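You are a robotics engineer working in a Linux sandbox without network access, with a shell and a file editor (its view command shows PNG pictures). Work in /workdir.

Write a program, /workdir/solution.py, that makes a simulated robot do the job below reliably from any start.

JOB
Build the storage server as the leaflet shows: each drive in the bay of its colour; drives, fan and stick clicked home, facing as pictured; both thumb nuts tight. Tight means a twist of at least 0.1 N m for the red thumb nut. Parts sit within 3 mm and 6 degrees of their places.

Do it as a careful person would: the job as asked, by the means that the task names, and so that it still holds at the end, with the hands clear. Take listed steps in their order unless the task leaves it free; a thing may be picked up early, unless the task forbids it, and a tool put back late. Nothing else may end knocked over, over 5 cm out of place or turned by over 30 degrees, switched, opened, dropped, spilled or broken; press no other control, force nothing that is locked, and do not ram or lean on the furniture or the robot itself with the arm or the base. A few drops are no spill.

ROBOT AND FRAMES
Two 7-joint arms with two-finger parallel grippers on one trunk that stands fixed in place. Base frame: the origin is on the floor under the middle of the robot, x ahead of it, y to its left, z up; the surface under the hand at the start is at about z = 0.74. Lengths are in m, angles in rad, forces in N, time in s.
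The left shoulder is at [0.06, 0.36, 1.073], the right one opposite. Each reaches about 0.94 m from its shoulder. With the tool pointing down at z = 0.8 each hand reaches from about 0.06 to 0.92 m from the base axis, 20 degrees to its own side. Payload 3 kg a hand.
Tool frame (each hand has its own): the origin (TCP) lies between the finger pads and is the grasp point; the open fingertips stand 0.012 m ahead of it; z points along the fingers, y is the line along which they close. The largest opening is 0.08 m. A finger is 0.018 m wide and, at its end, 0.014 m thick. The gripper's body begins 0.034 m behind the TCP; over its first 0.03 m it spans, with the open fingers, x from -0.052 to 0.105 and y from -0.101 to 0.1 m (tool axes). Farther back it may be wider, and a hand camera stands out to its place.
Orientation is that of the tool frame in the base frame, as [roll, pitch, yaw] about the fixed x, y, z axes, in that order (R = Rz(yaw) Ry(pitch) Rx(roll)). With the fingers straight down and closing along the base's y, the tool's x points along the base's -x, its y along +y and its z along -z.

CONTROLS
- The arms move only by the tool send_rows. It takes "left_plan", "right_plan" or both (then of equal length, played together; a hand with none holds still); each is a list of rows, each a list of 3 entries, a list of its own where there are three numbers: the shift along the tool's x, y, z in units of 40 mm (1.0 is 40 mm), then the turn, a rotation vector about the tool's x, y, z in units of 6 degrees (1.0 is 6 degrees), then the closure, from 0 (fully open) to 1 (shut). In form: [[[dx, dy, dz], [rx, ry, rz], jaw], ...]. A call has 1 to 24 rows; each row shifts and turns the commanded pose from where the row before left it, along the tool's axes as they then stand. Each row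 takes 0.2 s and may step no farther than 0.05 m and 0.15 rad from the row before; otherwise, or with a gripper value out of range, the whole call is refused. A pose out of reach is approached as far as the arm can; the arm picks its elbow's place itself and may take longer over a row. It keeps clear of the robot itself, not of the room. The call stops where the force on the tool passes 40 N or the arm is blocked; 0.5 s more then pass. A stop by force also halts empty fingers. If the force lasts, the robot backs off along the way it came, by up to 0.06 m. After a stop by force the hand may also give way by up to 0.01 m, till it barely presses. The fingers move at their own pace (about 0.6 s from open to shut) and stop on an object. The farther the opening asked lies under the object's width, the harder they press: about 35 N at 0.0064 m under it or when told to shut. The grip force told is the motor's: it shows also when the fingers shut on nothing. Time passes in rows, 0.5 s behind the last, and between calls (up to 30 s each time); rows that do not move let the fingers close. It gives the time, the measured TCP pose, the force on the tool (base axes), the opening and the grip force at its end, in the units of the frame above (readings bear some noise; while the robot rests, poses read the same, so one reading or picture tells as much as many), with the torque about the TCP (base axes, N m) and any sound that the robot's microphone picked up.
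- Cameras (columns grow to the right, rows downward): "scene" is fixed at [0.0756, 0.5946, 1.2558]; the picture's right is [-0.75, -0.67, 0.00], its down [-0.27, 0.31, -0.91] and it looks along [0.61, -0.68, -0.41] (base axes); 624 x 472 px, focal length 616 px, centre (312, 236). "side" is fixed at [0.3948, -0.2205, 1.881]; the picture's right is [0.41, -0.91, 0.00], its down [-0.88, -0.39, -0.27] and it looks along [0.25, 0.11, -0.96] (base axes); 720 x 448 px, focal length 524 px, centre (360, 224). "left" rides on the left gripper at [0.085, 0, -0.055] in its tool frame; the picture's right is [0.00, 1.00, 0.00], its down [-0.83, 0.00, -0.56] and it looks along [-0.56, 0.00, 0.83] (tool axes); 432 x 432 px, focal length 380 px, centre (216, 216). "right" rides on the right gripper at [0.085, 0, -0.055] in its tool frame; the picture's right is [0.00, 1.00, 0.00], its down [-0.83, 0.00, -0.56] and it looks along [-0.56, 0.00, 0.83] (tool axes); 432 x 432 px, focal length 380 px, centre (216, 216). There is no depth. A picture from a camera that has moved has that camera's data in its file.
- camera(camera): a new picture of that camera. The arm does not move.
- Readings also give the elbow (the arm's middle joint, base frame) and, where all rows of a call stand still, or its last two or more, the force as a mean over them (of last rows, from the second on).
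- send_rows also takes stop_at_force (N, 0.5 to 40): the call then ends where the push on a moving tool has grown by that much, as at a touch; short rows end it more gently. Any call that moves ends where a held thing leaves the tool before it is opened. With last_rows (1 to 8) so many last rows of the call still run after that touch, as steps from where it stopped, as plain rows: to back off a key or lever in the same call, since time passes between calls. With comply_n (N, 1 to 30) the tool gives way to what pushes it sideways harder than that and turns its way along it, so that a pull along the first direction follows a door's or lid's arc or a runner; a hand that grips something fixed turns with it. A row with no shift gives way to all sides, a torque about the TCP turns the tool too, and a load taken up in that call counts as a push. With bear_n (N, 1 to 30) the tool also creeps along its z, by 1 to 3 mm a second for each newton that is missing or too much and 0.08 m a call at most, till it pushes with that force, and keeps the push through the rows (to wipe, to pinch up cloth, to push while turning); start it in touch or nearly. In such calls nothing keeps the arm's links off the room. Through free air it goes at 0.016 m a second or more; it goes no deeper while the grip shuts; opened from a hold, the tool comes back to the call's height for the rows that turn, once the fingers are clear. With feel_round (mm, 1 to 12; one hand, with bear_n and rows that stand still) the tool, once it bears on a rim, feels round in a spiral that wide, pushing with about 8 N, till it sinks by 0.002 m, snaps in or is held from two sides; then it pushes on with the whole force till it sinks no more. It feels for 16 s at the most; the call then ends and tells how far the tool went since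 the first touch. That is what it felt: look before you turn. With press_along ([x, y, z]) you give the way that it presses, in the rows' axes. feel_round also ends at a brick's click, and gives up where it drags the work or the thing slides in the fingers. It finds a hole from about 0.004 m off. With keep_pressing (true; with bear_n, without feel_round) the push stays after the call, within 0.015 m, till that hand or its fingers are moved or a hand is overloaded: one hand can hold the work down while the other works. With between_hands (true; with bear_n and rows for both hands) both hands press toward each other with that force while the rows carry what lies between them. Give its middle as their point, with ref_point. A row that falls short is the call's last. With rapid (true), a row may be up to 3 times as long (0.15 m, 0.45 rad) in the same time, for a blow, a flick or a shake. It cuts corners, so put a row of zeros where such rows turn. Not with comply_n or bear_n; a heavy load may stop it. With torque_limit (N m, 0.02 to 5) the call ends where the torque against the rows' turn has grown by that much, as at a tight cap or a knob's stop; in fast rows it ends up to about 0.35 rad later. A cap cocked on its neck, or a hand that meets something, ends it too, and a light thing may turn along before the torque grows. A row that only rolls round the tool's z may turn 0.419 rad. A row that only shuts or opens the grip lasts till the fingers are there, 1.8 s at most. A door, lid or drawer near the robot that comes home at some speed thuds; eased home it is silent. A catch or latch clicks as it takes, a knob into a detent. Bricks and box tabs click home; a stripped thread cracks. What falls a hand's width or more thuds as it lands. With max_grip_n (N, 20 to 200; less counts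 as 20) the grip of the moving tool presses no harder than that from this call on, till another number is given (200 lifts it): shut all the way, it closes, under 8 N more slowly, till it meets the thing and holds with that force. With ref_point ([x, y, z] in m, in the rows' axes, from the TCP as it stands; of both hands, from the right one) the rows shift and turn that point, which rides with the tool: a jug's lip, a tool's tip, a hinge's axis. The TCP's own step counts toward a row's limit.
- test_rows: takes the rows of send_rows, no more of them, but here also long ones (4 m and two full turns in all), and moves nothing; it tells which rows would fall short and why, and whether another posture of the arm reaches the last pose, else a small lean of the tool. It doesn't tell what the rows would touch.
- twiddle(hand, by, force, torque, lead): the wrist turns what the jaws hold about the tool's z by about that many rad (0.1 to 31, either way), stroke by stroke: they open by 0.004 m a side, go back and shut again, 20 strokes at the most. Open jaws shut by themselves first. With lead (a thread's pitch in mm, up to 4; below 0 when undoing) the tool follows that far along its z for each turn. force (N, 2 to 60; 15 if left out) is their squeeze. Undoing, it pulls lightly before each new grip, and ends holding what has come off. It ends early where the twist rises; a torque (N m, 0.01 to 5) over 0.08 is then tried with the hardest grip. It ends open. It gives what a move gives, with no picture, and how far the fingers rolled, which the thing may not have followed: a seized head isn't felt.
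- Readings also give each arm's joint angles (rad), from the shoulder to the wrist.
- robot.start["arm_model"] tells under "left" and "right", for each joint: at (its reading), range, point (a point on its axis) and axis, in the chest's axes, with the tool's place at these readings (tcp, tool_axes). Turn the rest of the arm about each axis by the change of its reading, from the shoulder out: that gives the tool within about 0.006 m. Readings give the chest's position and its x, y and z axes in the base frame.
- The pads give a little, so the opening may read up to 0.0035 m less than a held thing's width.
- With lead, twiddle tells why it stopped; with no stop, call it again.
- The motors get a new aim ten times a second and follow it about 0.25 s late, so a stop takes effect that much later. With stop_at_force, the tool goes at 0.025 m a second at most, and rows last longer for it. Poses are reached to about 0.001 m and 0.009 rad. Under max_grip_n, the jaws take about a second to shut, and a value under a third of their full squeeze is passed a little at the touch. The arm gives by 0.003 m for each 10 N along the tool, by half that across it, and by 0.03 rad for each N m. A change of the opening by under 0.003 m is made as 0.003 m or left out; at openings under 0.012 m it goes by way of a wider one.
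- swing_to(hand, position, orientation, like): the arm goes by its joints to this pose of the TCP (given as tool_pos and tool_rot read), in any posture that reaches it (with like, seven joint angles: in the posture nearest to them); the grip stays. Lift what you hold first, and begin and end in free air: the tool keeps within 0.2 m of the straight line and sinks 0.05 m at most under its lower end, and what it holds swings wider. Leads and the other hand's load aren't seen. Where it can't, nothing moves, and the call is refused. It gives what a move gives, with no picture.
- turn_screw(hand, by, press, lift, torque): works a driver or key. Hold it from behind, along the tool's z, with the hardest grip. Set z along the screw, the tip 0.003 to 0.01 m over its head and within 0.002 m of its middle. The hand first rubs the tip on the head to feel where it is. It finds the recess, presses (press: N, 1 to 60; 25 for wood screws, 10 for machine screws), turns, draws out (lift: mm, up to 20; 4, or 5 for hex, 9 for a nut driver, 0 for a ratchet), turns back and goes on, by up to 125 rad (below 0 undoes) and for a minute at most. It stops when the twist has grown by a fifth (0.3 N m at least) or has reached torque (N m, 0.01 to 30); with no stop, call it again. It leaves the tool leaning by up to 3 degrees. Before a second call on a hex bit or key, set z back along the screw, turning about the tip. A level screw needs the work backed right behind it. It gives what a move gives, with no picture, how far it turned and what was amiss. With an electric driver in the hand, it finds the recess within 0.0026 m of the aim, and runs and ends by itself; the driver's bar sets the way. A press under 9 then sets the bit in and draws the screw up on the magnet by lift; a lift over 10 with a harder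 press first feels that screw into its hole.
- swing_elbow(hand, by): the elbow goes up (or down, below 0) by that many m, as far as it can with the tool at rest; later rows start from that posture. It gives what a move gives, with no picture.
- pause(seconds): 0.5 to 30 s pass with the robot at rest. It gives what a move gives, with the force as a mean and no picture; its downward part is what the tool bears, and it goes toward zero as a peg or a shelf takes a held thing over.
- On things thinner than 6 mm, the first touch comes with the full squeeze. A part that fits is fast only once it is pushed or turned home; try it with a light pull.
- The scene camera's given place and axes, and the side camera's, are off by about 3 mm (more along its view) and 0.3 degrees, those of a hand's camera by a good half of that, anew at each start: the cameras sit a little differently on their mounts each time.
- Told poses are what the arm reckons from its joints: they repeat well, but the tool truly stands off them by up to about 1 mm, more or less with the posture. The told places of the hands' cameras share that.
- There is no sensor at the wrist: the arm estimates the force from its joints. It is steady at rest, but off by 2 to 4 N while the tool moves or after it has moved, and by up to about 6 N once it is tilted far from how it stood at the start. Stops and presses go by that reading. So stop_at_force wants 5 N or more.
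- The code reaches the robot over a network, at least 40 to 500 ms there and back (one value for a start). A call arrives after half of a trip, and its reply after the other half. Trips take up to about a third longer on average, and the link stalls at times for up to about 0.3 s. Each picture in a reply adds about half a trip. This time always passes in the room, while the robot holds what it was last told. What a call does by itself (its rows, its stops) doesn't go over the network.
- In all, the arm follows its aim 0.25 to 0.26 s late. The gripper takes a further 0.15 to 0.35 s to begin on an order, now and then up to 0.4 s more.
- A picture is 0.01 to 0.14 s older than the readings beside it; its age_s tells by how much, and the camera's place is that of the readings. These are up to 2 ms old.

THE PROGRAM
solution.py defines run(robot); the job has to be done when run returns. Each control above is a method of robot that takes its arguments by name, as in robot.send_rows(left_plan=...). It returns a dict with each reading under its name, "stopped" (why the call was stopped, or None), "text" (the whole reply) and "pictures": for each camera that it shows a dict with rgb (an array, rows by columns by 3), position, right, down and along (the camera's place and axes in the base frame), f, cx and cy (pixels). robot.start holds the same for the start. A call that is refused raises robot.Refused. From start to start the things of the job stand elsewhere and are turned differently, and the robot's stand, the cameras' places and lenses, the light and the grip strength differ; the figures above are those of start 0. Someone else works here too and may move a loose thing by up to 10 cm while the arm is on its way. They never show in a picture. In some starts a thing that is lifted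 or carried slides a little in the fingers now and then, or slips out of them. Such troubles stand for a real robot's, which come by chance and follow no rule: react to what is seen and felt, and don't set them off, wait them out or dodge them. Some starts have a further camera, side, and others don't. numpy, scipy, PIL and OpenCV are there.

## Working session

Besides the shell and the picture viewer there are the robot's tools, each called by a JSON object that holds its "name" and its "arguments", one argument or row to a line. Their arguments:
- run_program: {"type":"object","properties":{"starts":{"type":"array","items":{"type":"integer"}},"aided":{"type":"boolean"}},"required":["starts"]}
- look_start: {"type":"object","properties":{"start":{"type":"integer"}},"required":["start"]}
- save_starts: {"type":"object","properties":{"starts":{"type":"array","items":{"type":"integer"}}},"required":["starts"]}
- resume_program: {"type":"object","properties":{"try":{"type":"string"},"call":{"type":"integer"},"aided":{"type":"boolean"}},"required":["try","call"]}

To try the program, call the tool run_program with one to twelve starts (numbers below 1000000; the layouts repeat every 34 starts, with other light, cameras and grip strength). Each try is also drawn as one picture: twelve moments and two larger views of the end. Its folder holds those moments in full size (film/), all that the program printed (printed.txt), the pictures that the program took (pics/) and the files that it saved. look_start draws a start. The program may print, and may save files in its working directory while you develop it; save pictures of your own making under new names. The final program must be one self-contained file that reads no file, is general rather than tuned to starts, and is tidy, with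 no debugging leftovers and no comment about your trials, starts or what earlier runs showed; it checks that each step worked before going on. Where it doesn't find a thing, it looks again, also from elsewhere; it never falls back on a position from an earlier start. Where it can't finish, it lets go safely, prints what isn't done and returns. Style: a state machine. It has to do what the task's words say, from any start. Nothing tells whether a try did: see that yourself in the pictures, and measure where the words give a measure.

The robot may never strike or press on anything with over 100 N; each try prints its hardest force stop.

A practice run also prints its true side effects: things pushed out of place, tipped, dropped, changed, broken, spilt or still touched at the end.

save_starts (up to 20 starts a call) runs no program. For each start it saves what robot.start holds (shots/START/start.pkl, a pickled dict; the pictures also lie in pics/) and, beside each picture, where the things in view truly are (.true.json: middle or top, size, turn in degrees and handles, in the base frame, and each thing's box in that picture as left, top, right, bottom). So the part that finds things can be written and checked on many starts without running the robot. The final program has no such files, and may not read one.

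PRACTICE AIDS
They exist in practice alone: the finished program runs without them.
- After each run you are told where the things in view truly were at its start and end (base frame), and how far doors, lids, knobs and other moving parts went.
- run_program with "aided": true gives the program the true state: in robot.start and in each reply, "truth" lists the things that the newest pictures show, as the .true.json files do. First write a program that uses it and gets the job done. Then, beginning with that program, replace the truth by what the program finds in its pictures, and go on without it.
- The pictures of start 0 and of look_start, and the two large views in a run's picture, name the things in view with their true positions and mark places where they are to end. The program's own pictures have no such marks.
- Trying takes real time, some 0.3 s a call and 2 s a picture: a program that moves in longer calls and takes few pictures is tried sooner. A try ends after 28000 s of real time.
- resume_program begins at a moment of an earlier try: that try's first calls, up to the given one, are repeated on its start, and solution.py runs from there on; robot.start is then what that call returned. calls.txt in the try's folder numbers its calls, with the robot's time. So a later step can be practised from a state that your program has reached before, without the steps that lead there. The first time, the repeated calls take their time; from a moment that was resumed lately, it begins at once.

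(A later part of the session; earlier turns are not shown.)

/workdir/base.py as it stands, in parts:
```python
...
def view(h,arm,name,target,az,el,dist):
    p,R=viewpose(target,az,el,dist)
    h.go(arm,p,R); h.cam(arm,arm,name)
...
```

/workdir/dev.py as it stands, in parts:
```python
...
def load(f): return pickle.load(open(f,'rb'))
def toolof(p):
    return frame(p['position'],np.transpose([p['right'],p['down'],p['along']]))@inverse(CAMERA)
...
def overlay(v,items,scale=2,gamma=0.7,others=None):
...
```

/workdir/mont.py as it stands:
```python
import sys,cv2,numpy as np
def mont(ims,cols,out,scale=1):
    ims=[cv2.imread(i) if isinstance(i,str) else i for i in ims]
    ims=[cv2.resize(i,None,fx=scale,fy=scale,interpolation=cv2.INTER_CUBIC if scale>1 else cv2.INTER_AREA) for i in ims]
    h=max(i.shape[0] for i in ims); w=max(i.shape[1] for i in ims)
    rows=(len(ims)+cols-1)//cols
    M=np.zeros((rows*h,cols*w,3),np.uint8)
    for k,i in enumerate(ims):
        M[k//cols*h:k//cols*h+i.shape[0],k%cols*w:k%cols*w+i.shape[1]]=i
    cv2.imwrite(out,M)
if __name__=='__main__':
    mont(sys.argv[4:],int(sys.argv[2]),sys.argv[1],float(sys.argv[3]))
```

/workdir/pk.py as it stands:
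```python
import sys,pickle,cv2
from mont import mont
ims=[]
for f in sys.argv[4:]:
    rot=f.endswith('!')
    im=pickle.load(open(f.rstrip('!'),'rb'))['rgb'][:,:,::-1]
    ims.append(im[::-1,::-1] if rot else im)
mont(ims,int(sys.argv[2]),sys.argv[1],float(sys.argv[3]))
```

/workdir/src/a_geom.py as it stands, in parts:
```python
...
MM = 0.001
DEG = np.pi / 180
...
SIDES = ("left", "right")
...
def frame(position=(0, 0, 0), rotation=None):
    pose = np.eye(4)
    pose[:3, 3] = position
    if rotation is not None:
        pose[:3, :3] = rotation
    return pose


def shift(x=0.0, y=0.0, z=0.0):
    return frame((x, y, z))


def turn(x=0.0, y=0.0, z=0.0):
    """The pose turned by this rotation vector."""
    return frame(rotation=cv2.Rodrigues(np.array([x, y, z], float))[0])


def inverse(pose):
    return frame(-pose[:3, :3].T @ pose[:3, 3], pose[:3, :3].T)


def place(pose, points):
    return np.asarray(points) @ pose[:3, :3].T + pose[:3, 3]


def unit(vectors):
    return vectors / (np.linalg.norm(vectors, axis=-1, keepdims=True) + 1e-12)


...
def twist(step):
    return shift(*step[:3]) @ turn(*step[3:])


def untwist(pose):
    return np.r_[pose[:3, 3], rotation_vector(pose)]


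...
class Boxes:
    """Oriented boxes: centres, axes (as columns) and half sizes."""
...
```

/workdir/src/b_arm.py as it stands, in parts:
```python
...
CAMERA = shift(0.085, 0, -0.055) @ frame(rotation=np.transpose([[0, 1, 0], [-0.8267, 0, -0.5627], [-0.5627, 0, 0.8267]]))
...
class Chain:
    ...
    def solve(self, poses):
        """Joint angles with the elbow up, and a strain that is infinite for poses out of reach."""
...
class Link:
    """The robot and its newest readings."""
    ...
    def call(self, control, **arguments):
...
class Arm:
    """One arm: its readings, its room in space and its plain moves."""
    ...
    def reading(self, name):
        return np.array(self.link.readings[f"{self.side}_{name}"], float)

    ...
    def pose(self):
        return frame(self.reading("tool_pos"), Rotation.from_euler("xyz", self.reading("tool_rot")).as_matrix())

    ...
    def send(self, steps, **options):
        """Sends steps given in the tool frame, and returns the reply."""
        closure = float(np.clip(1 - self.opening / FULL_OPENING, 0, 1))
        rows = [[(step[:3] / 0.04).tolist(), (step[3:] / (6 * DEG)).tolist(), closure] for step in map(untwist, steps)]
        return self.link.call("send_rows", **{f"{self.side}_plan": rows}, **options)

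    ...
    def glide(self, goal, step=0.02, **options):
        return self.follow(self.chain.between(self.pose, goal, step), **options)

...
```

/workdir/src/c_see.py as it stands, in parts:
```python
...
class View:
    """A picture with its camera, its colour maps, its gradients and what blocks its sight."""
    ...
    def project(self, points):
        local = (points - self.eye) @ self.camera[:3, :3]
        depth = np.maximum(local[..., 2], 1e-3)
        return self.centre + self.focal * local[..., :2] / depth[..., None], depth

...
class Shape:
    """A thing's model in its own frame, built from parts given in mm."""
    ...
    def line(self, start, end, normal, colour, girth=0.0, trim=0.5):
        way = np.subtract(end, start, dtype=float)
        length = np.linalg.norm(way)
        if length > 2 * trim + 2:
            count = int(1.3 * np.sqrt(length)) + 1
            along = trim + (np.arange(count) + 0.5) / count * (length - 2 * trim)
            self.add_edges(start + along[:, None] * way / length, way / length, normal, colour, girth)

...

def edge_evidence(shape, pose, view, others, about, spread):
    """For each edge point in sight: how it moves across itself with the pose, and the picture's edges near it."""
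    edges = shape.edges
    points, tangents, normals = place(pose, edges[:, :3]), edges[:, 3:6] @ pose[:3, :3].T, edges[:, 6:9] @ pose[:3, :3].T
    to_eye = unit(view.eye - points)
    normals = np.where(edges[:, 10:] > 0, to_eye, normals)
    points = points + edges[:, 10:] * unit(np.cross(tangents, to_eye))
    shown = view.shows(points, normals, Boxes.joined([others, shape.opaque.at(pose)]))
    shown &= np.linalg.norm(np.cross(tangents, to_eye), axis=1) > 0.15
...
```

View /workdir/tmp/a.png

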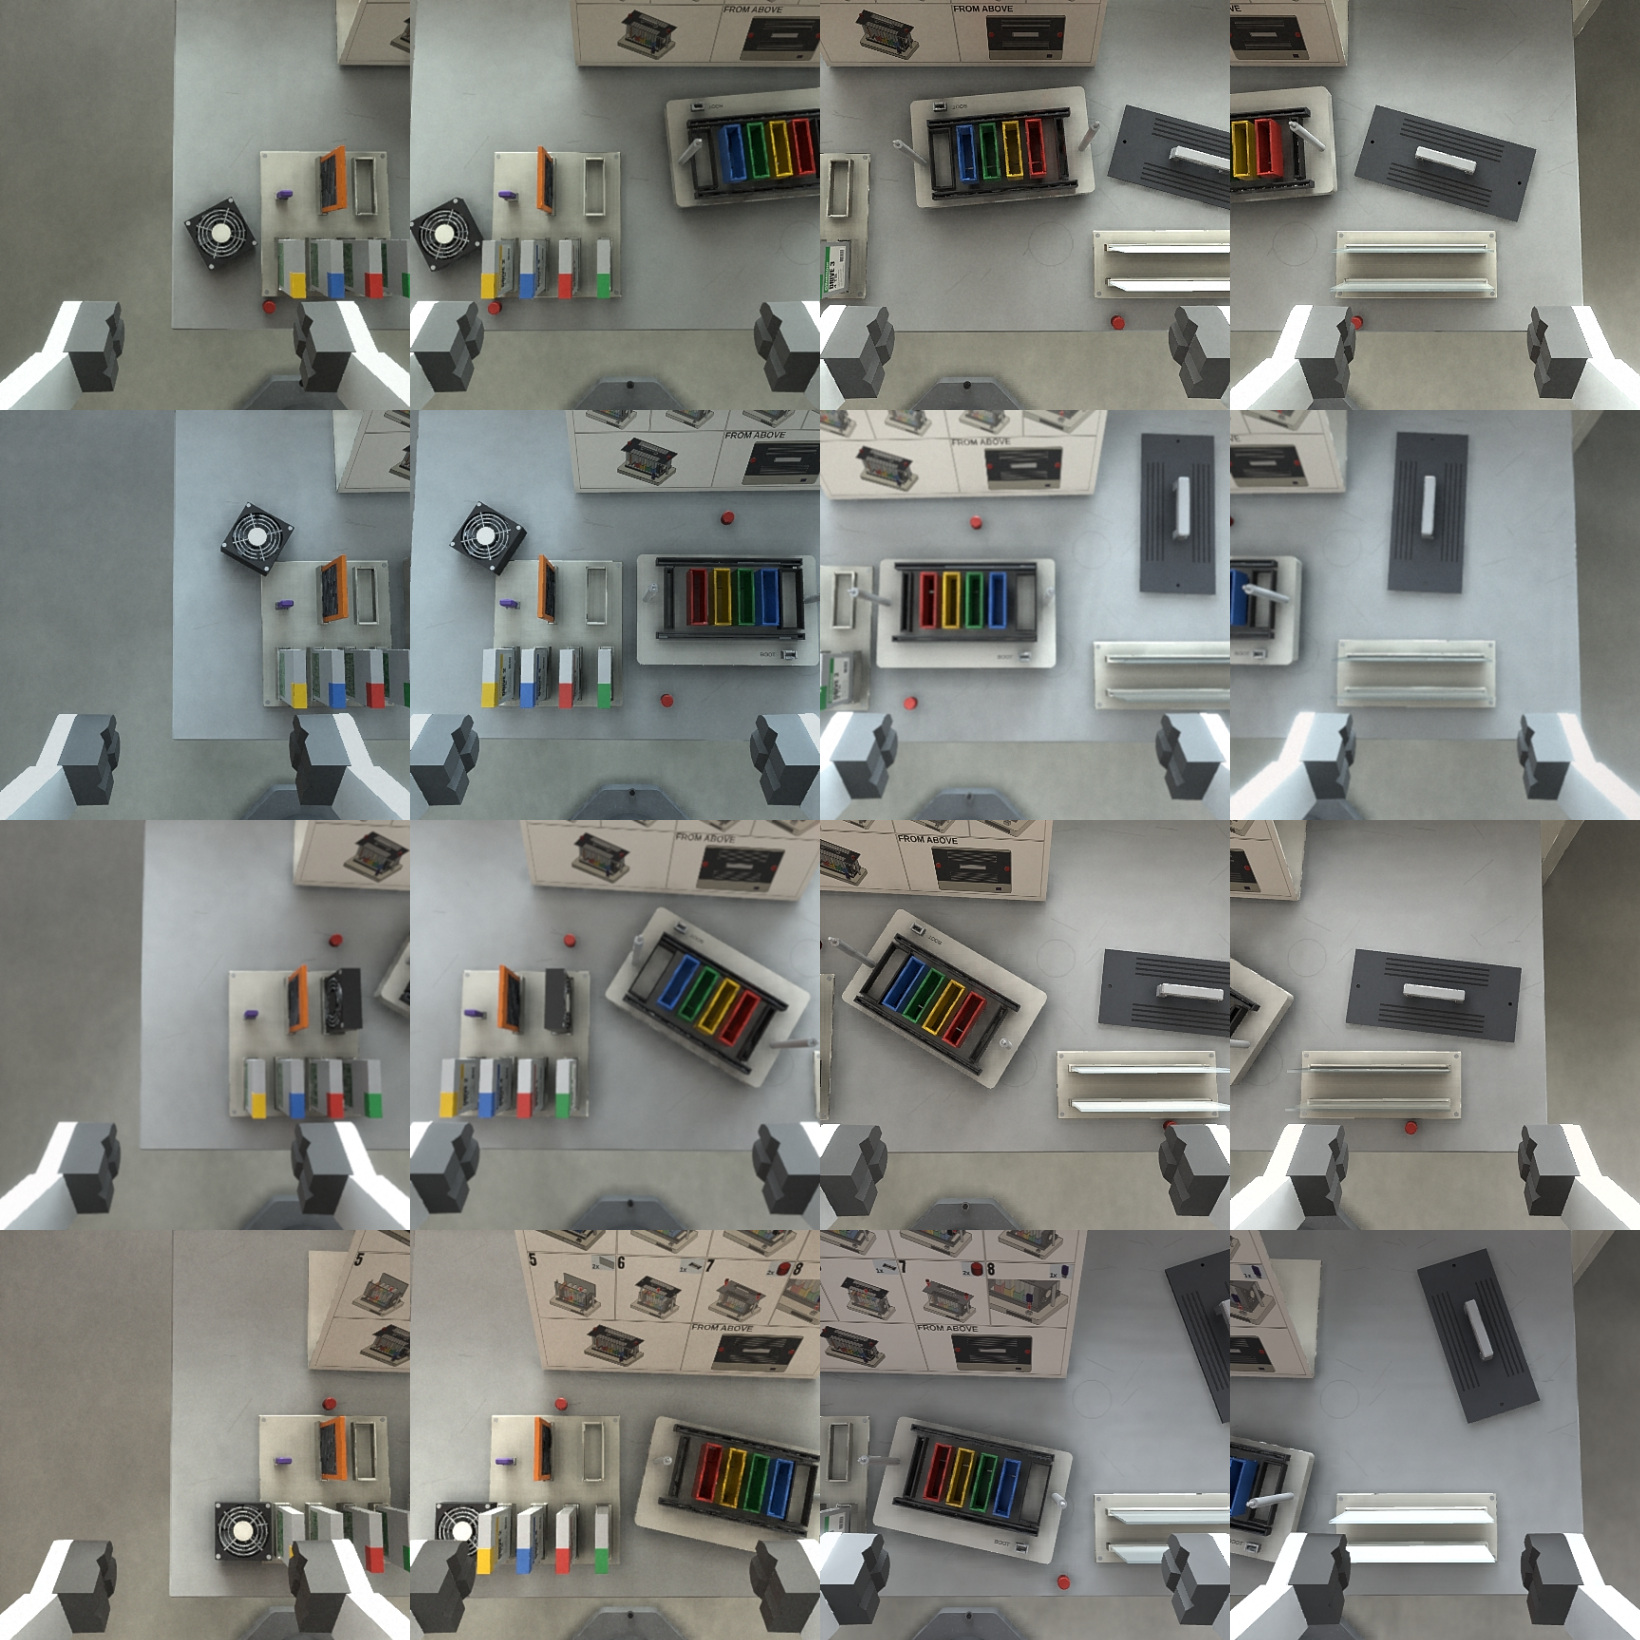

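```bash
cd /workdir; cat >> dev.py <<'EOF'
def crop(rgb,x0,y0,x1,y1,s=5,gamma=0.6):
    im=cv2.resize(np.ascontiguousarray(rgb[y0:y1,x0:x1,::-1]),None,fx=s,fy=s,interpolation=cv2.INTER_CUBIC); return (255*(im/255.)**gamma).astype(np.uint8)
EOF
python3 -c "
from dev import *
ims=[]
ims.append(crop(load('runs/011_start16/left0.pkl')['rgb'],300,140,400,240))
ims.append(crop(load('runs/011_start16/left1.pkl')['rgb'],100,140,200,240))
s=load('shots/16/start.pkl')
ims.append(crop(s['pictures']['scene']['rgb'],180,265,260,345,6.25))
ims.append(crop(s['pictures']['left']['rgb'],45,265,145,365,5))
for f in ('runs/008_start7/f3.pkl','runs/008_start7/f4.pkl','runs/008_start7/f5.pkl','runs/010_start11/j50.pkl'):
    ims.append(load(f)['rgb'][:,:,::-1])
mont(ims,4,'tmp/a.png',0.8)
" && python3 pk.py tmp/b.png 4 0.95 runs/004_start11/l0[0-3].pkl
```

```text
(no output)
```

View /workdir/tmp/a.png

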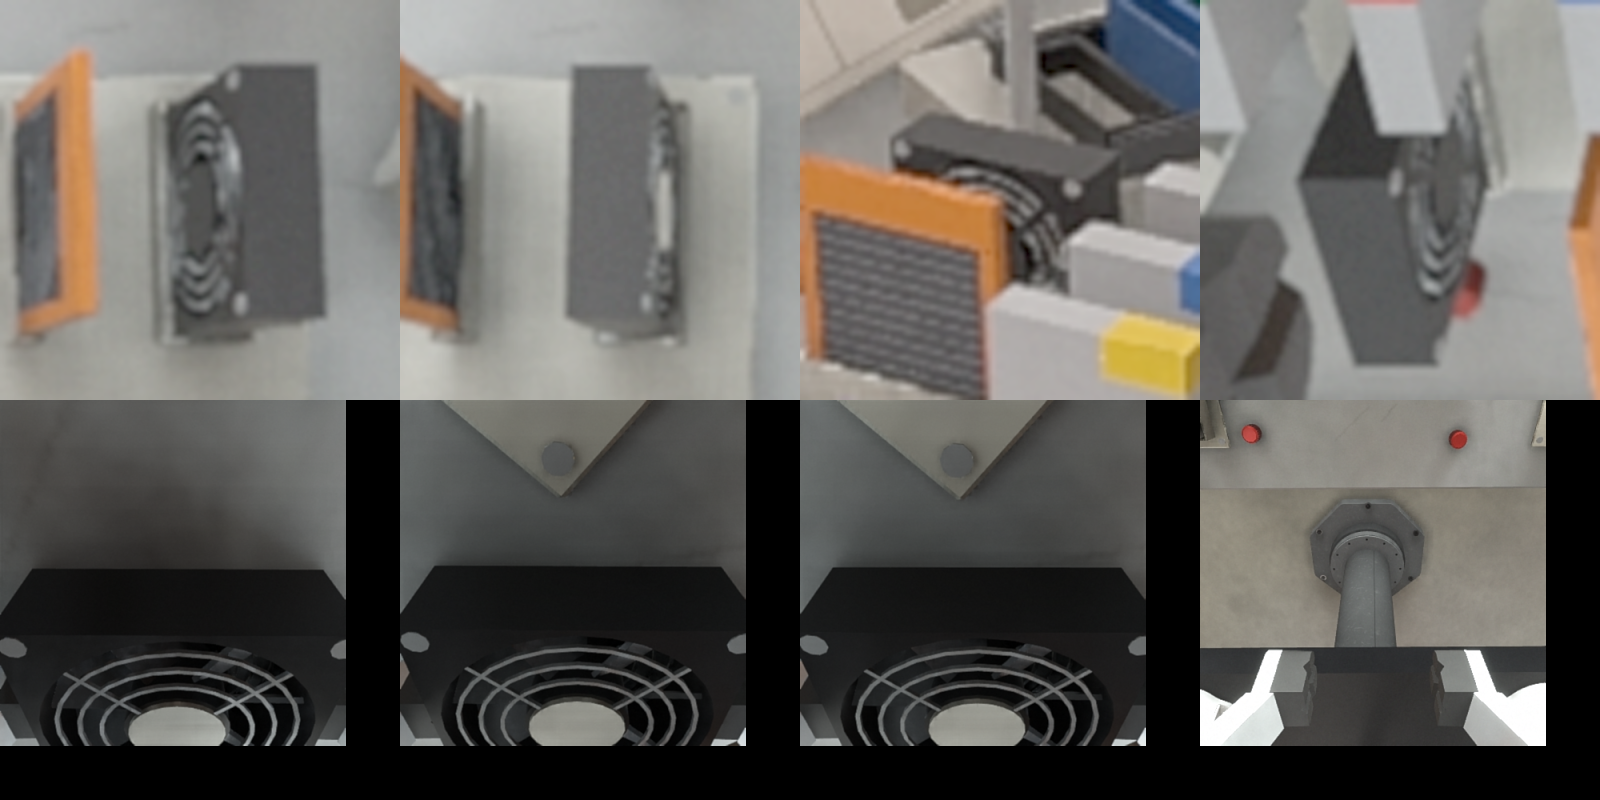

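```bash
cd /workdir; python3 -c "
from dev import *
ims=[]
for f in ('runs/011_start5/left0.pkl','runs/011_start8/right0.pkl'):
    p=load(f); print(p['gap']); im=crop(p['rgb'],0,300,216,432,4,0.8)
    for x in range(0,216,20): cv2.putText(im,str(x),(x*4,10),0,0.4,(0,255,255),1); cv2.line(im,(x*4,12),(x*4,20),(0,255,255))
    for y in range(300,432,20): cv2.putText(im,str(y),(0,(y-300)*4+4),0,0.4,(0,255,255),1)
    ims.append(im)
for f in ('runs/011_start5/left1.pkl','runs/011_start2/left0.pkl'):
    p=load(f); print(p['gap']); ims.append(crop(p['rgb'],0,300,216,432,4,0.8))
mont(ims,2,'tmp/a.png',1)
"
```

```text
0.05
0.05
0.0799
0.05
```

View /workdir/tmp/a.png

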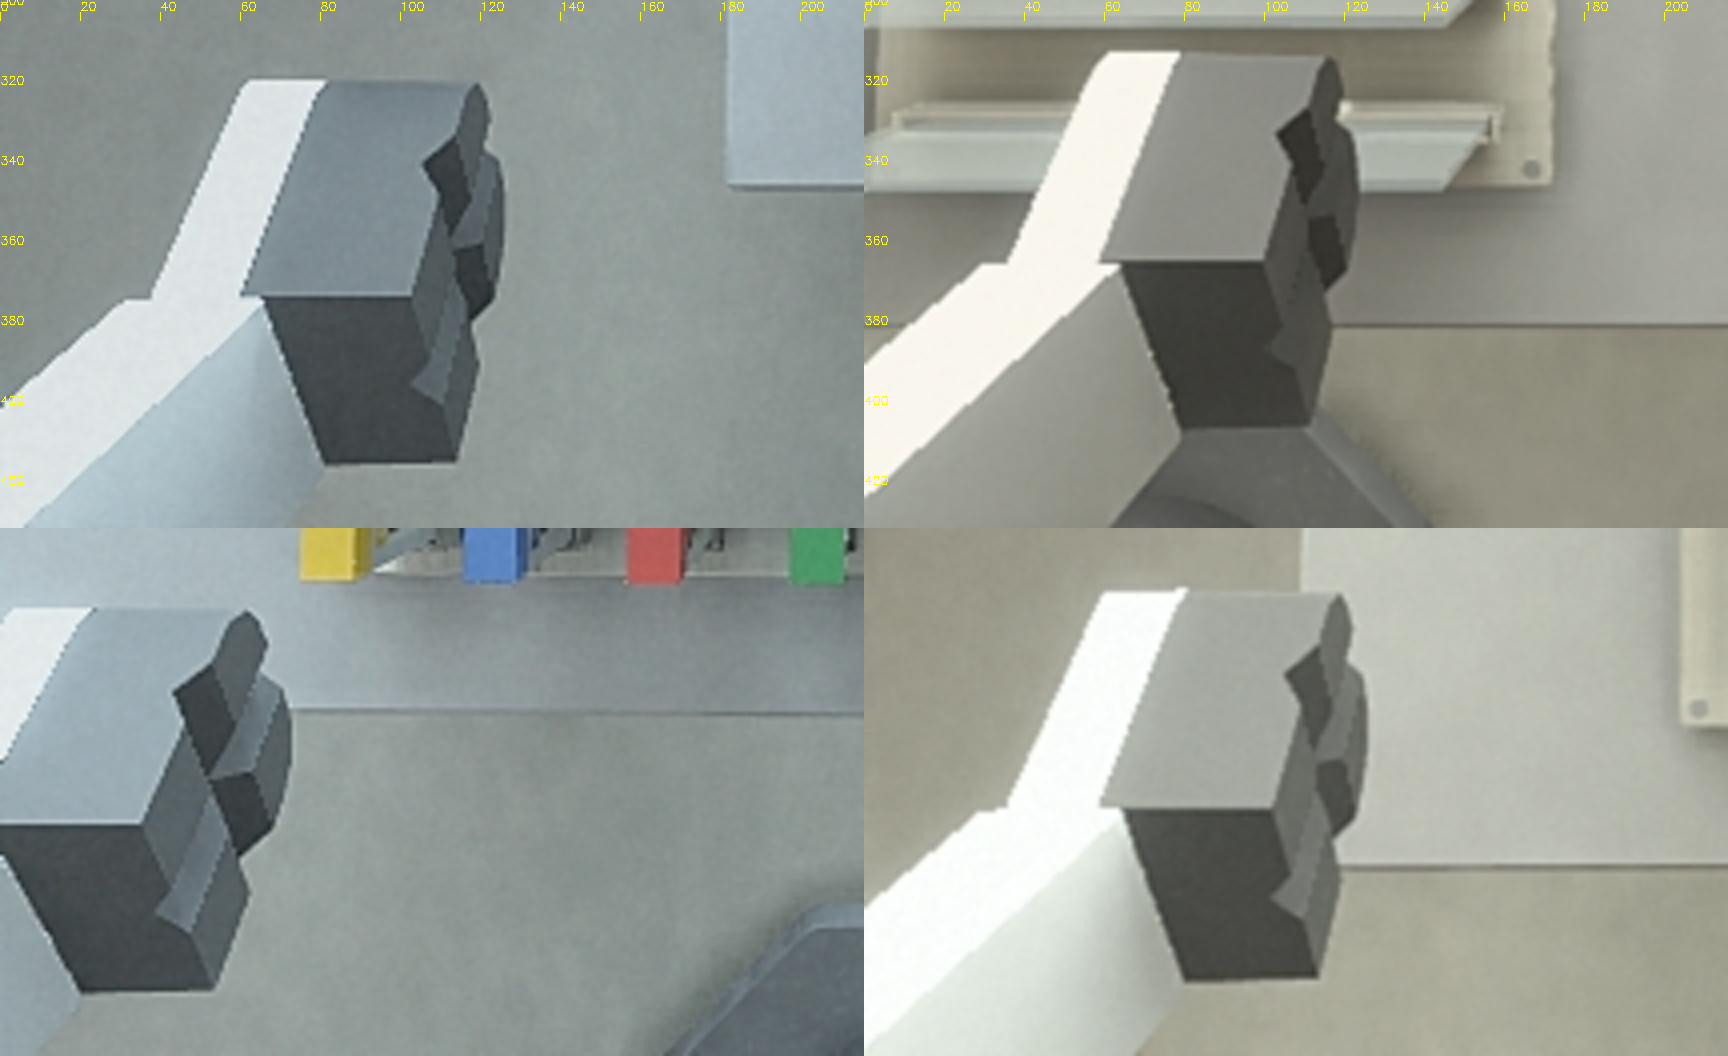

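```bash
cd /workdir; cat >> dev.py <<'EOF'
import re
_m=re.search(r'def edge_evidence.*?\n    return .*?\n',_src,re.S).group(0)
exec(re.sub(r'\n    return .*\n','\n    return locals()\n',_m).replace('def edge_evidence','def evidence_locals'))
def silh(shape,pose,view):
    e=shape.edges; P=place(pose,e[:,:3]); T=e[:,3:6]@pose[:3,:3].T
    return P+e[:,10:]*unit(np.cross(T,unit(view.eye-P)))
def bundle(make,par,free,obs,poses,sig,iters=12,psig=3.0,verbose=True,start=3.0):
    """obs: list of (view,key,arg,others); object pose = poses[key] (about own frame, sig[key]) ; shape=make(par,arg).
    key may be a tuple of keys -> product of poses"""
    par=dict(par); par0=dict(par); keys=list(poses); d={k:np.zeros(6) for k in keys}; n=len(free)+6*len(keys)
    def P(ks,dd):
        T=np.eye(4)
        for k in ks: T=T@poses[k]@twist(dd[k]*sig[k])
        return T
    for it in range(iters):
        s2=max(1.0,start*0.7**it)**2*1.2
        H=np.zeros((n,n)); b=np.zeros(n); tot=0;cnt=0;rms=[]
        cache={}
        for v,ks,arg,others in obs:
            if arg not in cache: cache[arg]=[make(par,arg)]+[make({**par,f:par[f]+0.01},arg) for f in free]
            sh=cache[arg]; T=P(ks,d)
            L=evidence_locals(sh[0],T,v,others,T,np.zeros(6))
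            shown=L['shown']; out=L['outward']
            if not shown.any(): continue
            pl=np.take_along_axis(L['places'],L['best'],1); w=np.take_along_axis(L['weights'],L['best'],1)
            pull=w*np.exp(-pl**2/s2); pull*=pull/(pull.sum(1,keepdims=True)+1e-9)
            W=pull.sum(1); r=(pull*pl).sum(1)/(W+1e-9)
            J=np.zeros((len(W),n)); base=L['pixels']
            for i,s in enumerate(sh[1:]):
                if len(s.edges)==len(sh[0].edges): J[:,i]=((v.project(silh(s,T,v)[shown])[0]-base)*out).sum(1)/0.01
            for k in ks:
                for j in range(6):
                    dd=dict(d); dd[k]=d[k]+0.01*np.eye(6)[j]
                    J[:,len(free)+6*keys.index(k)+j]=((v.project(silh(sh[0],P(ks,dd),v)[shown])[0]-base)*out).sum(1)/0.01
            H+=(J.T*W)@J; b+=J.T@(W*r); tot+=W.sum(); cnt+=len(W); rms.append((W*r*r).sum())
        pr=np.r_[np.full(len(free),1/psig**2),np.ones(6*len(keys))]
        x=np.r_[[par[f]-par0[f] for f in free],np.concatenate([d[k] for k in keys])]
        H+=np.diag(pr); st=np.linalg.solve(H,b-pr*x)
        for i,f in enumerate(free): par[f]+=st[i]
        for i,k in enumerate(keys): d[k]=d[k]+st[len(free)+6*i:][:6]
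    sd=np.sqrt(np.diag(np.linalg.inv(H)))
    if verbose:
        print('share %.3f rms %.2f'%(tot/cnt,np.sqrt(sum(rms)/tot)))
        print('  '.join(f'{f}={par[f]:.2f}±{sd[i]:.2f}' for i,f in enumerate(free)))
    return par,{k:poses[k]@twist(d[k]*sig[k]) for k in keys},{k:d[k]*sig[k] for k in keys}
EOF
cat > t5.py <<'EOF'
from dev import *
def make(p,gap):
    s=Shape(); 
    for sg in (-1,1):
        def L(a,b):
            f=lambda q:np.array([q[0],sg*(gap*500+q[1]),q[2]])
            s.line(f(a),f(b),(0.7,0,-0.7),'any',trim=0.6)
        x,xb,tip,back=p['x'],p['xb'],p['tip'],p['back']
        L((x,1.5,tip),(x,14,tip))
        L((x,p['B'],back),(x,p['B'],tip))
        L((x,p['C'],back),(x,p['C'],tip))
        L((x,0,back),(x,9,back))
        L((x,p['E'],back),(-xb,p['E'],back))
        L((-xb,0,back),(-xb,8,back))
        L((x,p['G'],back),(x,p['G'],0.5))
        L((x,p['G'],back),(2.5,p['G'],back)); L((-xb,p['G'],back),(-2.5,p['G'],back))
        L((x,p['I0'],-7),(x+1,p['I1'],-18))
    return s
par=dict(x=9,xb=9,tip=12,back=-6,B=9.5,C=14.7,E=8.3,G=0,I0=16.7,I1=22.7)
obs=[];poses={};sig={}
t=time.time()
for d in sorted(glob.glob('runs/011_start*')):
    for side in SIDES:
        k=(d,side); vs=[]
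        for i in (0,1):
            p=load(f'{d}/{side}{i}.pkl'); T=p['tool']
            # put picture into the tool frame
            q=dict(p); q['position']=place(inverse(T),p['position'])
            for n in ('right','down','along'): q[n]=T[:3,:3].T@p[n]
            if d.endswith('start0'): print(untwist(inverse(CAMERA)@frame(q['position'],np.transpose([q['right'],q['down'],q['along']])))*1000)
            v=View(q,np.zeros(3),Boxes()); v.rgb=p['rgb']; vs.append((v,p['gap']))
        sp=np.array([2*MM]*3+[0.15*DEG]*3)
        T0,sh=fit(make(par,vs[0][1]),np.eye(4),[vs[0][0]],Boxes(),CAMERA,sp)
        print(k,(T0[:3,3]*1000).round(2),round(sh,2))
        poses[k]=T0; sig[k]=sp
        for v,g in vs: obs.append((v,(k,),g,Boxes()))
print(time.time()-t)
print(np.mean([p[:3,3] for p in poses.values()],0)*1000,np.std([p[:3,3] for p in poses.values()],0)*1000)
for k in sig: sig[k]=np.array([2*MM]*3+[0.01*DEG]*3)
par,P,dl=bundle(make,par,list(par),obs,poses,sig)
print(np.mean([p[:3,3] for p in P.values()],0)*1000,np.std([p[:3,3] for p in P.values()],0)*1000)
mont([overlay(o[0],[(make(par,o[2]),P[o[1][0]])],4)[1200:] for o in obs[:2]+obs[22:23]],1,'tmp/a.png')
EOF
python3 t5.py
```

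```text
[ 0.51  0.83 -0.96  2.53  1.05  0.35]
[ 0.4   0.61 -0.29  0.23 -0.12  1.65]
('runs/011_start0', 'left') [-0.42  1.69  0.82] 0.78
[-0.58 -0.04  0.27 -0.56  0.06  2.19]
[-0.39  0.02 -0.2   1.34 -2.31 -0.64]
('runs/011_start0', 'right') [-0.3   1.15  0.3 ] 0.76
('runs/011_start1', 'left') [ 0.13 -1.07 -1.56] 0.76
('runs/011_start1', 'right') [-1.64  0.07  2.76] 0.75
('runs/011_start12', 'left') [-0.77 -0.67  1.71] 0.64
('runs/011_start12', 'right') [-1.46  0.01  0.41] 0.64
('runs/011_start15', 'left') [ 0.58  0.6  -2.98] 0.77
('runs/011_start15', 'right') [-1.07 -1.56  1.62] 0.78
('runs/011_start16', 'left') [0.13 0.73 1.01] 0.75
('runs/011_start16', 'right') [-0.64 -0.6   0.62] 0.79
('runs/011_start17', 'left') [ 1.27 -2.41 -0.73] 0.75
('runs/011_start17', 'right') [0.45 0.7  1.4 ] 0.63
('runs/011_start2', 'left') [1.7  0.13 1.  ] 0.77
('runs/011_start2', 'right') [-2.06 -0.87  4.02] 0.79
('runs/011_start20', 'left') [-0.31 -0.21 -0.17] 0.66
('runs/011_start20', 'right') [-0.55  0.53  0.96] 0.64
('runs/011_start30', 'left') [-1.35  0.48  4.05] 0.64
('runs/011_start30', 'right') [-1.02  0.82 -0.1 ] 0.66
('runs/011_start4', 'left') [ 0.43 -0.61 -0.07] 0.69
('runs/011_start4', 'right') [-1.97 -0.05  1.88] 0.78
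('runs/011_start5', 'left') [-0.97  0.99  0.96] 0.71
('runs/011_start5', 'right') [-5.01 -0.11  4.98] 0.74
('runs/011_start8', 'left') [-1.48 -1.22  1.39] 0.78
('runs/011_start8', 'right') [-0.75 -1.83  3.52] 0.79
5.956403493881226
[-0.71 -0.14  1.16] [1.3  0.99 1.77]
share 0.549 rms 0.41
x=10.37±0.41  xb=6.87±0.42  tip=10.63±0.41  back=-6.85±0.40  B=8.86±0.05  C=13.86±0.05  E=7.77±0.05  G=-0.44±0.04  I0=15.19±0.29  I1=21.55±0.31
[-0.65 -0.12  1.08] [1.27 0.97 1.74]
```

View /workdir/tmp/a.png

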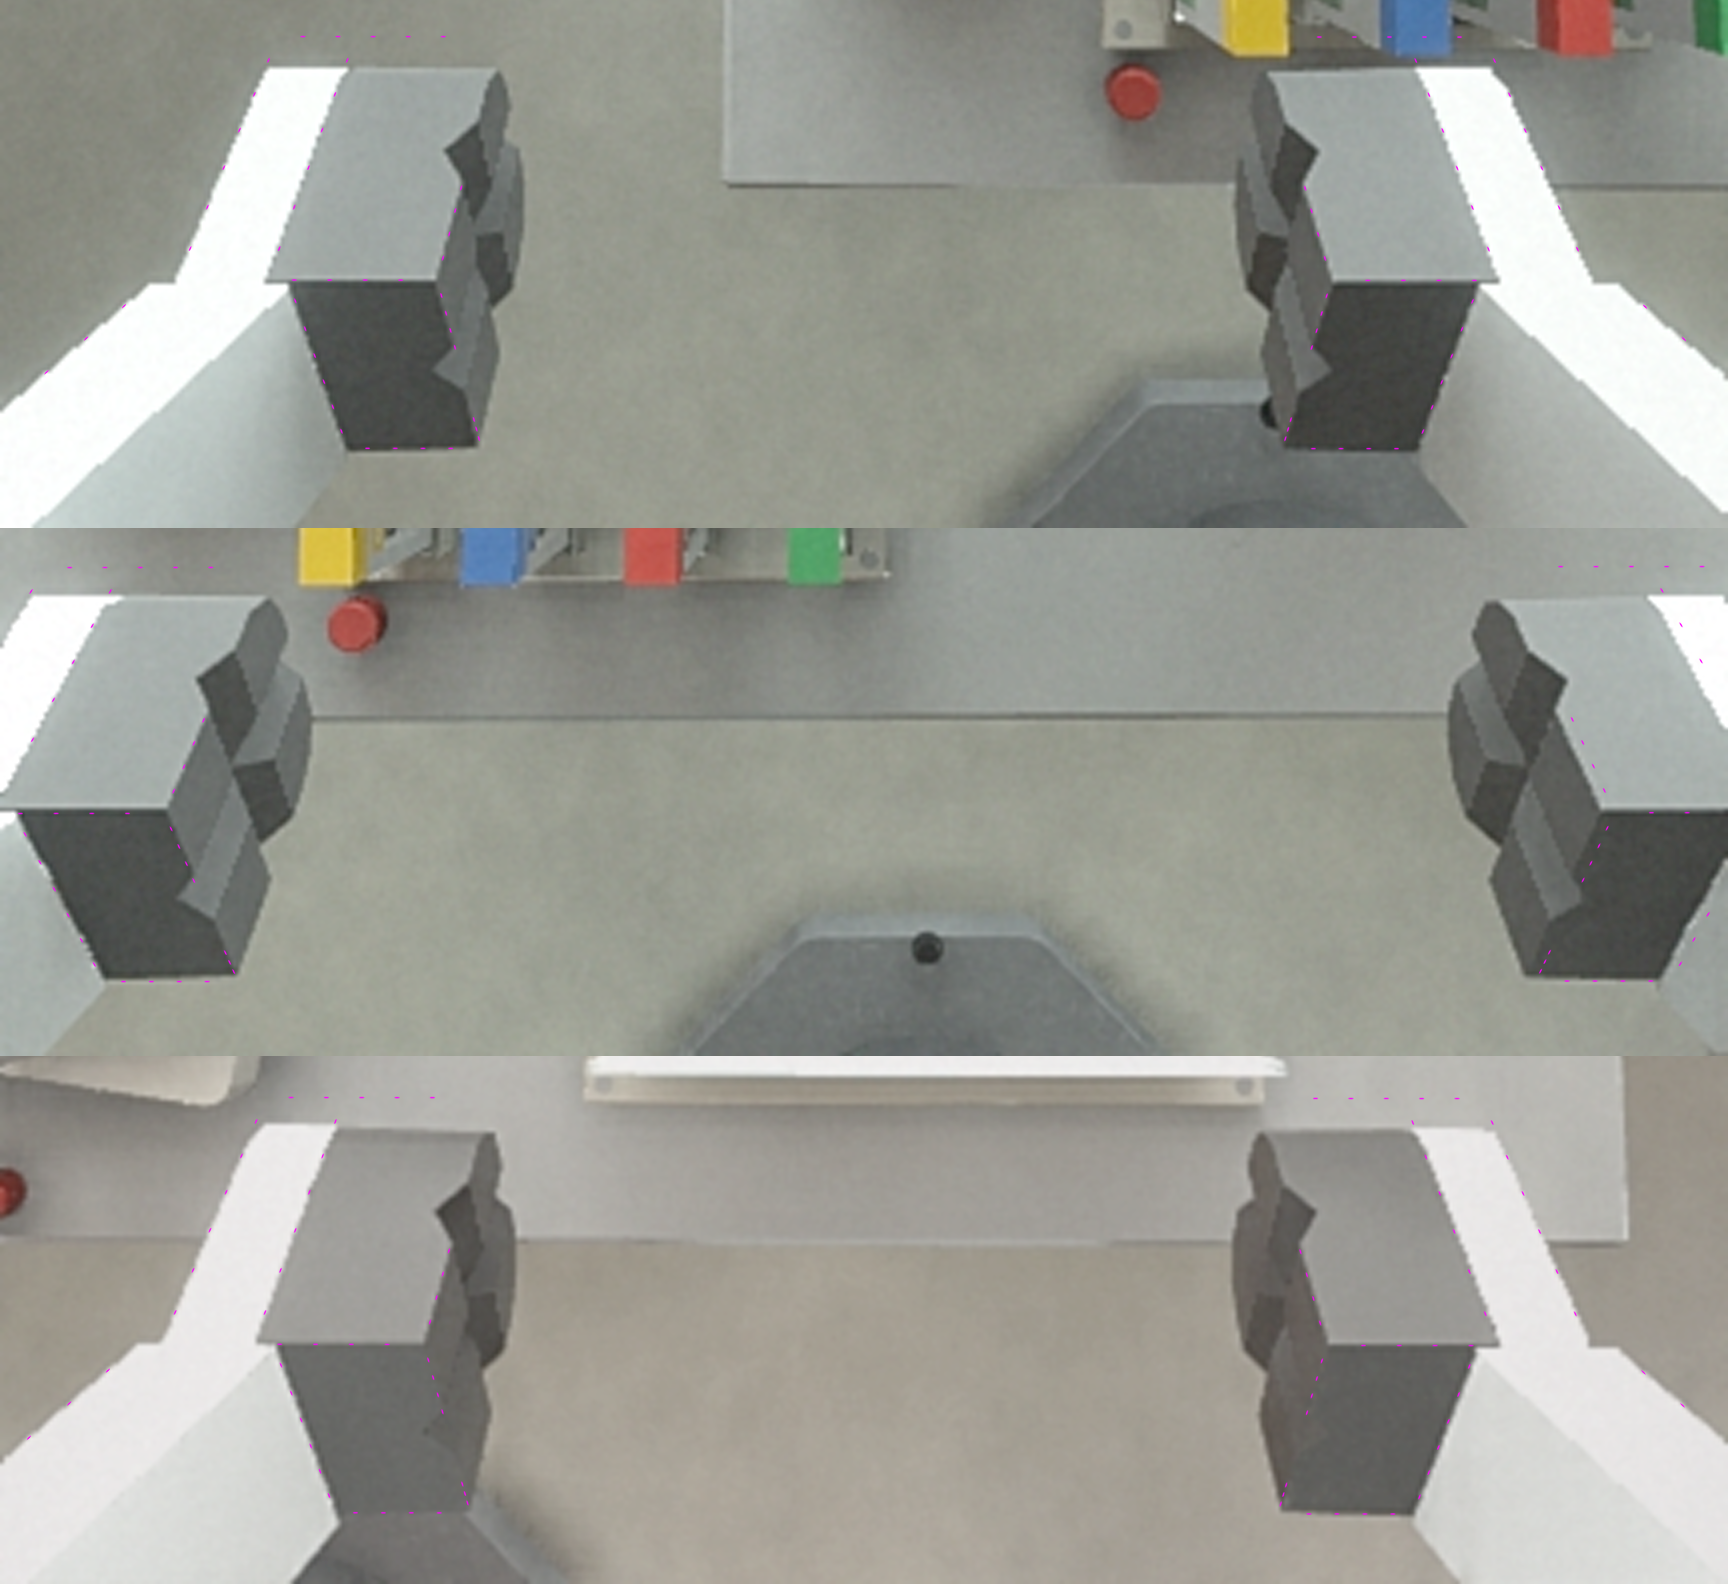

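```bash
cd /workdir; python3 -c "
from dev import *
for d in sorted(glob.glob('runs/011_start*'))[:5]:
    for side in SIDES:
        out=[]
        for i in (0,1):
            p=load(f'{d}/{side}{i}.pkl'); T=p['tool']
            out.append(untwist(inverse(T)@toolof(p))*1000)
        print(d[-7:],side,out[0],out[1])
for s in (0,1,12,15,16):
    st=load(f'shots/{s}/start.pkl')
    for side in SIDES:
        T=frame(st[side+'_tool_pos'],Rotation.from_euler('xyz',st[side+'_tool_rot']).as_matrix())
        print(s,side,untwist(inverse(T)@toolof(st['pictures'][side]))*1000)
"; cat runs/011_start0/calls.txt | cut -c1-200; ls runs/011_start0/pics; cat runs/011_start0/pics/*left.json | head -c 900
```

```text
_start0 left [-0.01  0.59 -1.05 -1.06  2.53 -0.3 ] [-0.33  0.32 -0.56 -0.84  0.23  1.43]
_start0 right [-0.15 -0.66  0.2  -1.28 -0.56  1.78] [ 0.17 -0.58 -0.06  2.27  1.34  0.77]
_start1 left [ 0.05 -0.31 -0.77 -1.08  0.83 -0.92] [-0.74  0.82 -0.37 -1.91  0.33  1.56]
_start1 right [ 0.17  0.21 -0.12 -0.72 -0.17  0.89] [ 0.39 -0.55 -0.08  1.14 -0.16 -1.4 ]
start12 left [ 0.56 -0.45  0.57  1.05  1.23 -1.58] [ 0.58 -0.31  0.4   1.58  1.35 -0.27]
start12 right [0.26 0.39 0.15 1.14 1.34 0.98] [ 0.27 -0.11  0.01  2.39  1.42 -1.53]
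start15 left [ 0.71  0.35  0.61  0.01 -1.35 -1.85] [ 0.23  0.8   0.4  -1.62  0.64 -0.1 ]
start15 right [-0.   -0.22 -0.04 -0.86  1.15  3.22] [-0.19  0.46 -0.04  2.41 -1.64  0.38]
start16 left [ 0.12  0.6  -0.03  1.55  0.03 -1.58] [-0.07  1.2  -0.31 -0.99 -0.07  0.37]
start16 right [ 0.06 -0.02 -0.4   0.68  0.14 -0.56] [-0.14 -0.23  0.11  0.37  0.94 -0.65]
0 left [ 0.62 -0.69  0.23  0.47  0.36  1.66]
0 right [ 0.18  0.08 -0.01  0.73 -0.25  1.65]
1 left [ 0.77  0.11 -0.03  0.7  -0.36 -0.78]
1 right [ 0.14 -0.04 -0.54 -0.12  0.67  0.71]
12 left [-0.66  0.72 -0.23  0.4   0.8  -0.91]
12 right [-0.05 -0.22 -0.22  0.02 -1.06 -1.2 ]
15 left [-0.52 -0.32  0.03 -0.02  1.44 -0.18]
15 right [ 0.55  0.13 -0.11 -0.64  1.   -0.85]
16 left [ 0.43 -0.62  0.05  0.38  0.58 -0.39]
16 right [ 0.42  0.17 -0.18  0.43  0.26 -0.42]
1 1.6 s send_rows
2 3.7 s send_rows
3 9.1 s send_rows
4 10.6 s send_rows
5 10.7 s camera
6 13.3 s send_rows
7 13.5 s camera
8 16.2 s send_rows
9 21.6 s send_rows
10 23.1 s send_rows
11 23.2 s camera
12 25.1 s send_rows
13 25.2 s camera
14 27.5 s send_rows
000_left.json
000_left.png
000_right.json
000_right.png
000_scene.json
000_scene.png
000_side.json
000_side.png
006_left.json
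006_left.png
008_left.json
008_left.png
014_right.json
014_right.png
016_right.json
016_right.png
{"position": [0.5426, 0.2823, 1.1362], "right": [0.0001, 1.0, 0.0001], "down": [0.8269, -0.0001, 0.5624], "along": [0.5624, 0.0001, -0.8269], "f": 380.4, "cx": 216.0, "cy": 216.0, "age_s": 0.041}{"position": [0.6999, 0.3186, 1.291], "right": [0.0005, -1.0, -0.0002], "down": [-0.9964, -0.0006, -0.0848], "along": [0.0848, 0.0003, -0.9964], "f": 380.4, "cx": 216.0, "cy": 216.0, "age_s": 0.041}{"position": [0.698, 0.0515, 1.2913], "right": [-0.0031, -1.0, 0.0064], "down": [-0.9959, 0.0025, -0.0905], "along": [0.0905, -0.0066, -0.9959], "f": 380.4, "cx": 216.0, "cy": 216.0, "age_s": 0.041}
```

```bash
cd /workdir; python3 - <<'EOF'
s=open('t5.py').read()
s=s.replace("""q=dict(p); q['position']=place(inverse(T),p['position'])
            for n in ('right','down','along'): q[n]=T[:3,:3].T@p[n]
            if d.endswith('start0'): print(untwist(inverse(CAMERA)@frame(q['position'],np.transpose([q['right'],q['down'],q['along']])))*1000)""","""q=dict(p); q['position']=CAMERA[:3,3]
            for j,n in enumerate(('right','down','along')): q[n]=CAMERA[:3,j]""")
s=s.replace("tip=12","tip=9.5").replace("        print(k,(T0[:3,3]*1000).round(2),round(sh,2))\n","")
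s=s.replace("I0=16.7,I1=22.7","I0=15.8,I1=22").replace("B=9.5,C=14.7,E=8.3","B=9.3,C=14.3,E=8.2")
s+="""
print(np.array([p[:3,3] for p in P.values()]).T*1000)
"""
s=s.replace("[1200:] for o in obs[:2]+obs[22:23]","[1200:] for o in obs[1:2]+obs[22:23]")
open('t5.py','w').write(s)
EOF
python3 t5.py
cat > ex7.py <<'EOF'

import pickle
def run(robot):
    link=Link(robot); arms={s:Arm(link,s) for s in SIDES}
    def campose(x,y,z,lean=0):
        return shift(x,y,z)@turn(y=-lean)@frame(rotation=np.transpose([[0,-1,0],[-1,0,0],[0,0,-1]]))@inverse(CAMERA)
    a=arms['right']; g=a.pose; g[:3,3]=[0.5,-0.42,1.15]; a.glide(g,0.045)
    a=arms['left']
    a.glide(campose(0.68,0.045,1.05,0),0.045)
    out=[]
    def shot(tag):
        r=link.call('camera',camera='left'); p=r['pictures']['left']; p['gap']=a.gap; p['tool']=a.pose; p['tag']=tag; p['q']=a.reading('joint angles'); out.append(p)
    shot('a'); shot('b'); link.call('pause',seconds=1.0); shot('c')
    for d in [(1,0,0),(1,0,0),(-1,0,0),(-1,0,0),(0,1,0),(0,1,0),(0,-1,0),(0,-1,0),(0,0,-1),(0,0,1),(0.3,0,0),(0.3,0,0),(0,0,0),(0,0,10),(0,0,-10)]:
        a.send([frame(a.pose[:3,:3].T@np.array(d)*MM)]); shot(d)
    pickle.dump(out,open('out.pkl','wb'))
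EOF
cat src/a_geom.py src/b_arm.py ex7.py > solution.py
```

```text
5.888062953948975
[-0.41 -0.18  0.98] [1.19 0.75 1.92]
share 0.837 rms 0.28
x=9.00±0.41  xb=8.40±0.41  tip=9.16±0.40  back=-6.09±0.40  B=9.30±0.03  C=14.35±0.04  E=8.21±0.03  G=-0.13±0.03  I0=16.22±0.28  I1=22.61±0.32
[-0.4  -0.18  0.98] [1.19 0.75 1.9 ]
[[ 0.03  0.25  0.57 -1.3  -0.94 -1.32  0.35 -0.63  0.47 -0.26  1.31  0.38  1.82 -1.7  -0.53  0.18 -0.13 -0.95  0.16 -1.76 -0.33 -4.43 -0.37 -0.47]
 [ 1.08  1.8  -0.77 -0.12 -0.24 -0.37  0.26 -1.33  0.13 -0.58 -1.12  0.71  0.15 -0.46 -0.78  0.11 -0.36  0.64 -0.66 -0.03 -0.18  0.39 -1.1  -1.4 ]
 [ 1.66 -0.1  -0.99  2.59  0.95  0.04 -3.71  1.47  0.86  0.81 -1.08  1.05  0.58  4.15 -0.8   0.87  4.23 -0.45 -0.96  1.81  0.98  4.82  1.51  3.36]]
```

{"name": "run_program", "arguments": {
  "starts": [6]
}}

```text
start 6: the program ran to its end; ended at 27 s after 37 calls; force stops 0; side effects: none; picture: runs/012_start6/film.png
truly, at the start (base frame, m): server chassis middle [0.684, 0.045, 0.812], turned -90.0 degrees; dust filter middle [0.725, 0.295, 0.792], turned -90.0 degrees; clear side panel middle [0.586, -0.27, 0.795], turned -90.0 degrees; clear side panel middle [0.634, -0.27, 0.795], turned -90.0 degrees; server lid middle [0.805, -0.32, 0.754], turned -25.0 degrees; red taped drive middle [0.61, 0.261, 0.794], turned -90.0 degrees; yellow taped drive middle [0.61, 0.355, 0.794], turned -90.0 degrees; green taped drive middle [0.61, 0.214, 0.794], turned -90.0 degrees; blue taped drive middle [0.61, 0.308, 0.794], turned -90.0 degrees; server fan middle [0.788, 0.384, 0.756], turned 37.0 degrees; red thumb nut middle [0.668, -0.121, 0.747], turned 130.0 degrees; red thumb nut middle [0.828, 0.136, 0.747], turned -39.0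 degrees; purple boot stick middle [0.71, 0.355, 0.765], turned -90.0 degrees
truly, at the end (base frame, m): server chassis middle [0.684, 0.045, 0.812], turned -90.0 degrees; dust filter middle [0.725, 0.295, 0.792], turned -90.0 degrees; clear side panel middle [0.586, -0.27, 0.795], turned -90.0 degrees; clear side panel middle [0.634, -0.27, 0.795], turned -90.0 degrees; server lid middle [0.805, -0.32, 0.754], turned -25.0 degrees; red taped drive middle [0.61, 0.261, 0.794], turned -90.0 degrees; yellow taped drive middle [0.61, 0.355, 0.794], turned -90.0 degrees; green taped drive middle [0.61, 0.214, 0.794], turned -90.0 degrees; blue taped drive middle [0.61, 0.308, 0.794], turned -90.0 degrees; server fan middle [0.788, 0.384, 0.756], turned 37.0 degrees; red thumb nut middle [0.668, -0.121, 0.747], turned 130.0 degrees; red thumb nut middle [0.828, 0.136, 0.747], turned -39.0 degrees; purple boot stick middle [0.71, 0.355, 0.765], turned -90.0 degrees; leaflet middle [0.972, 0.035, 0.873], turned -85.0 degrees
```

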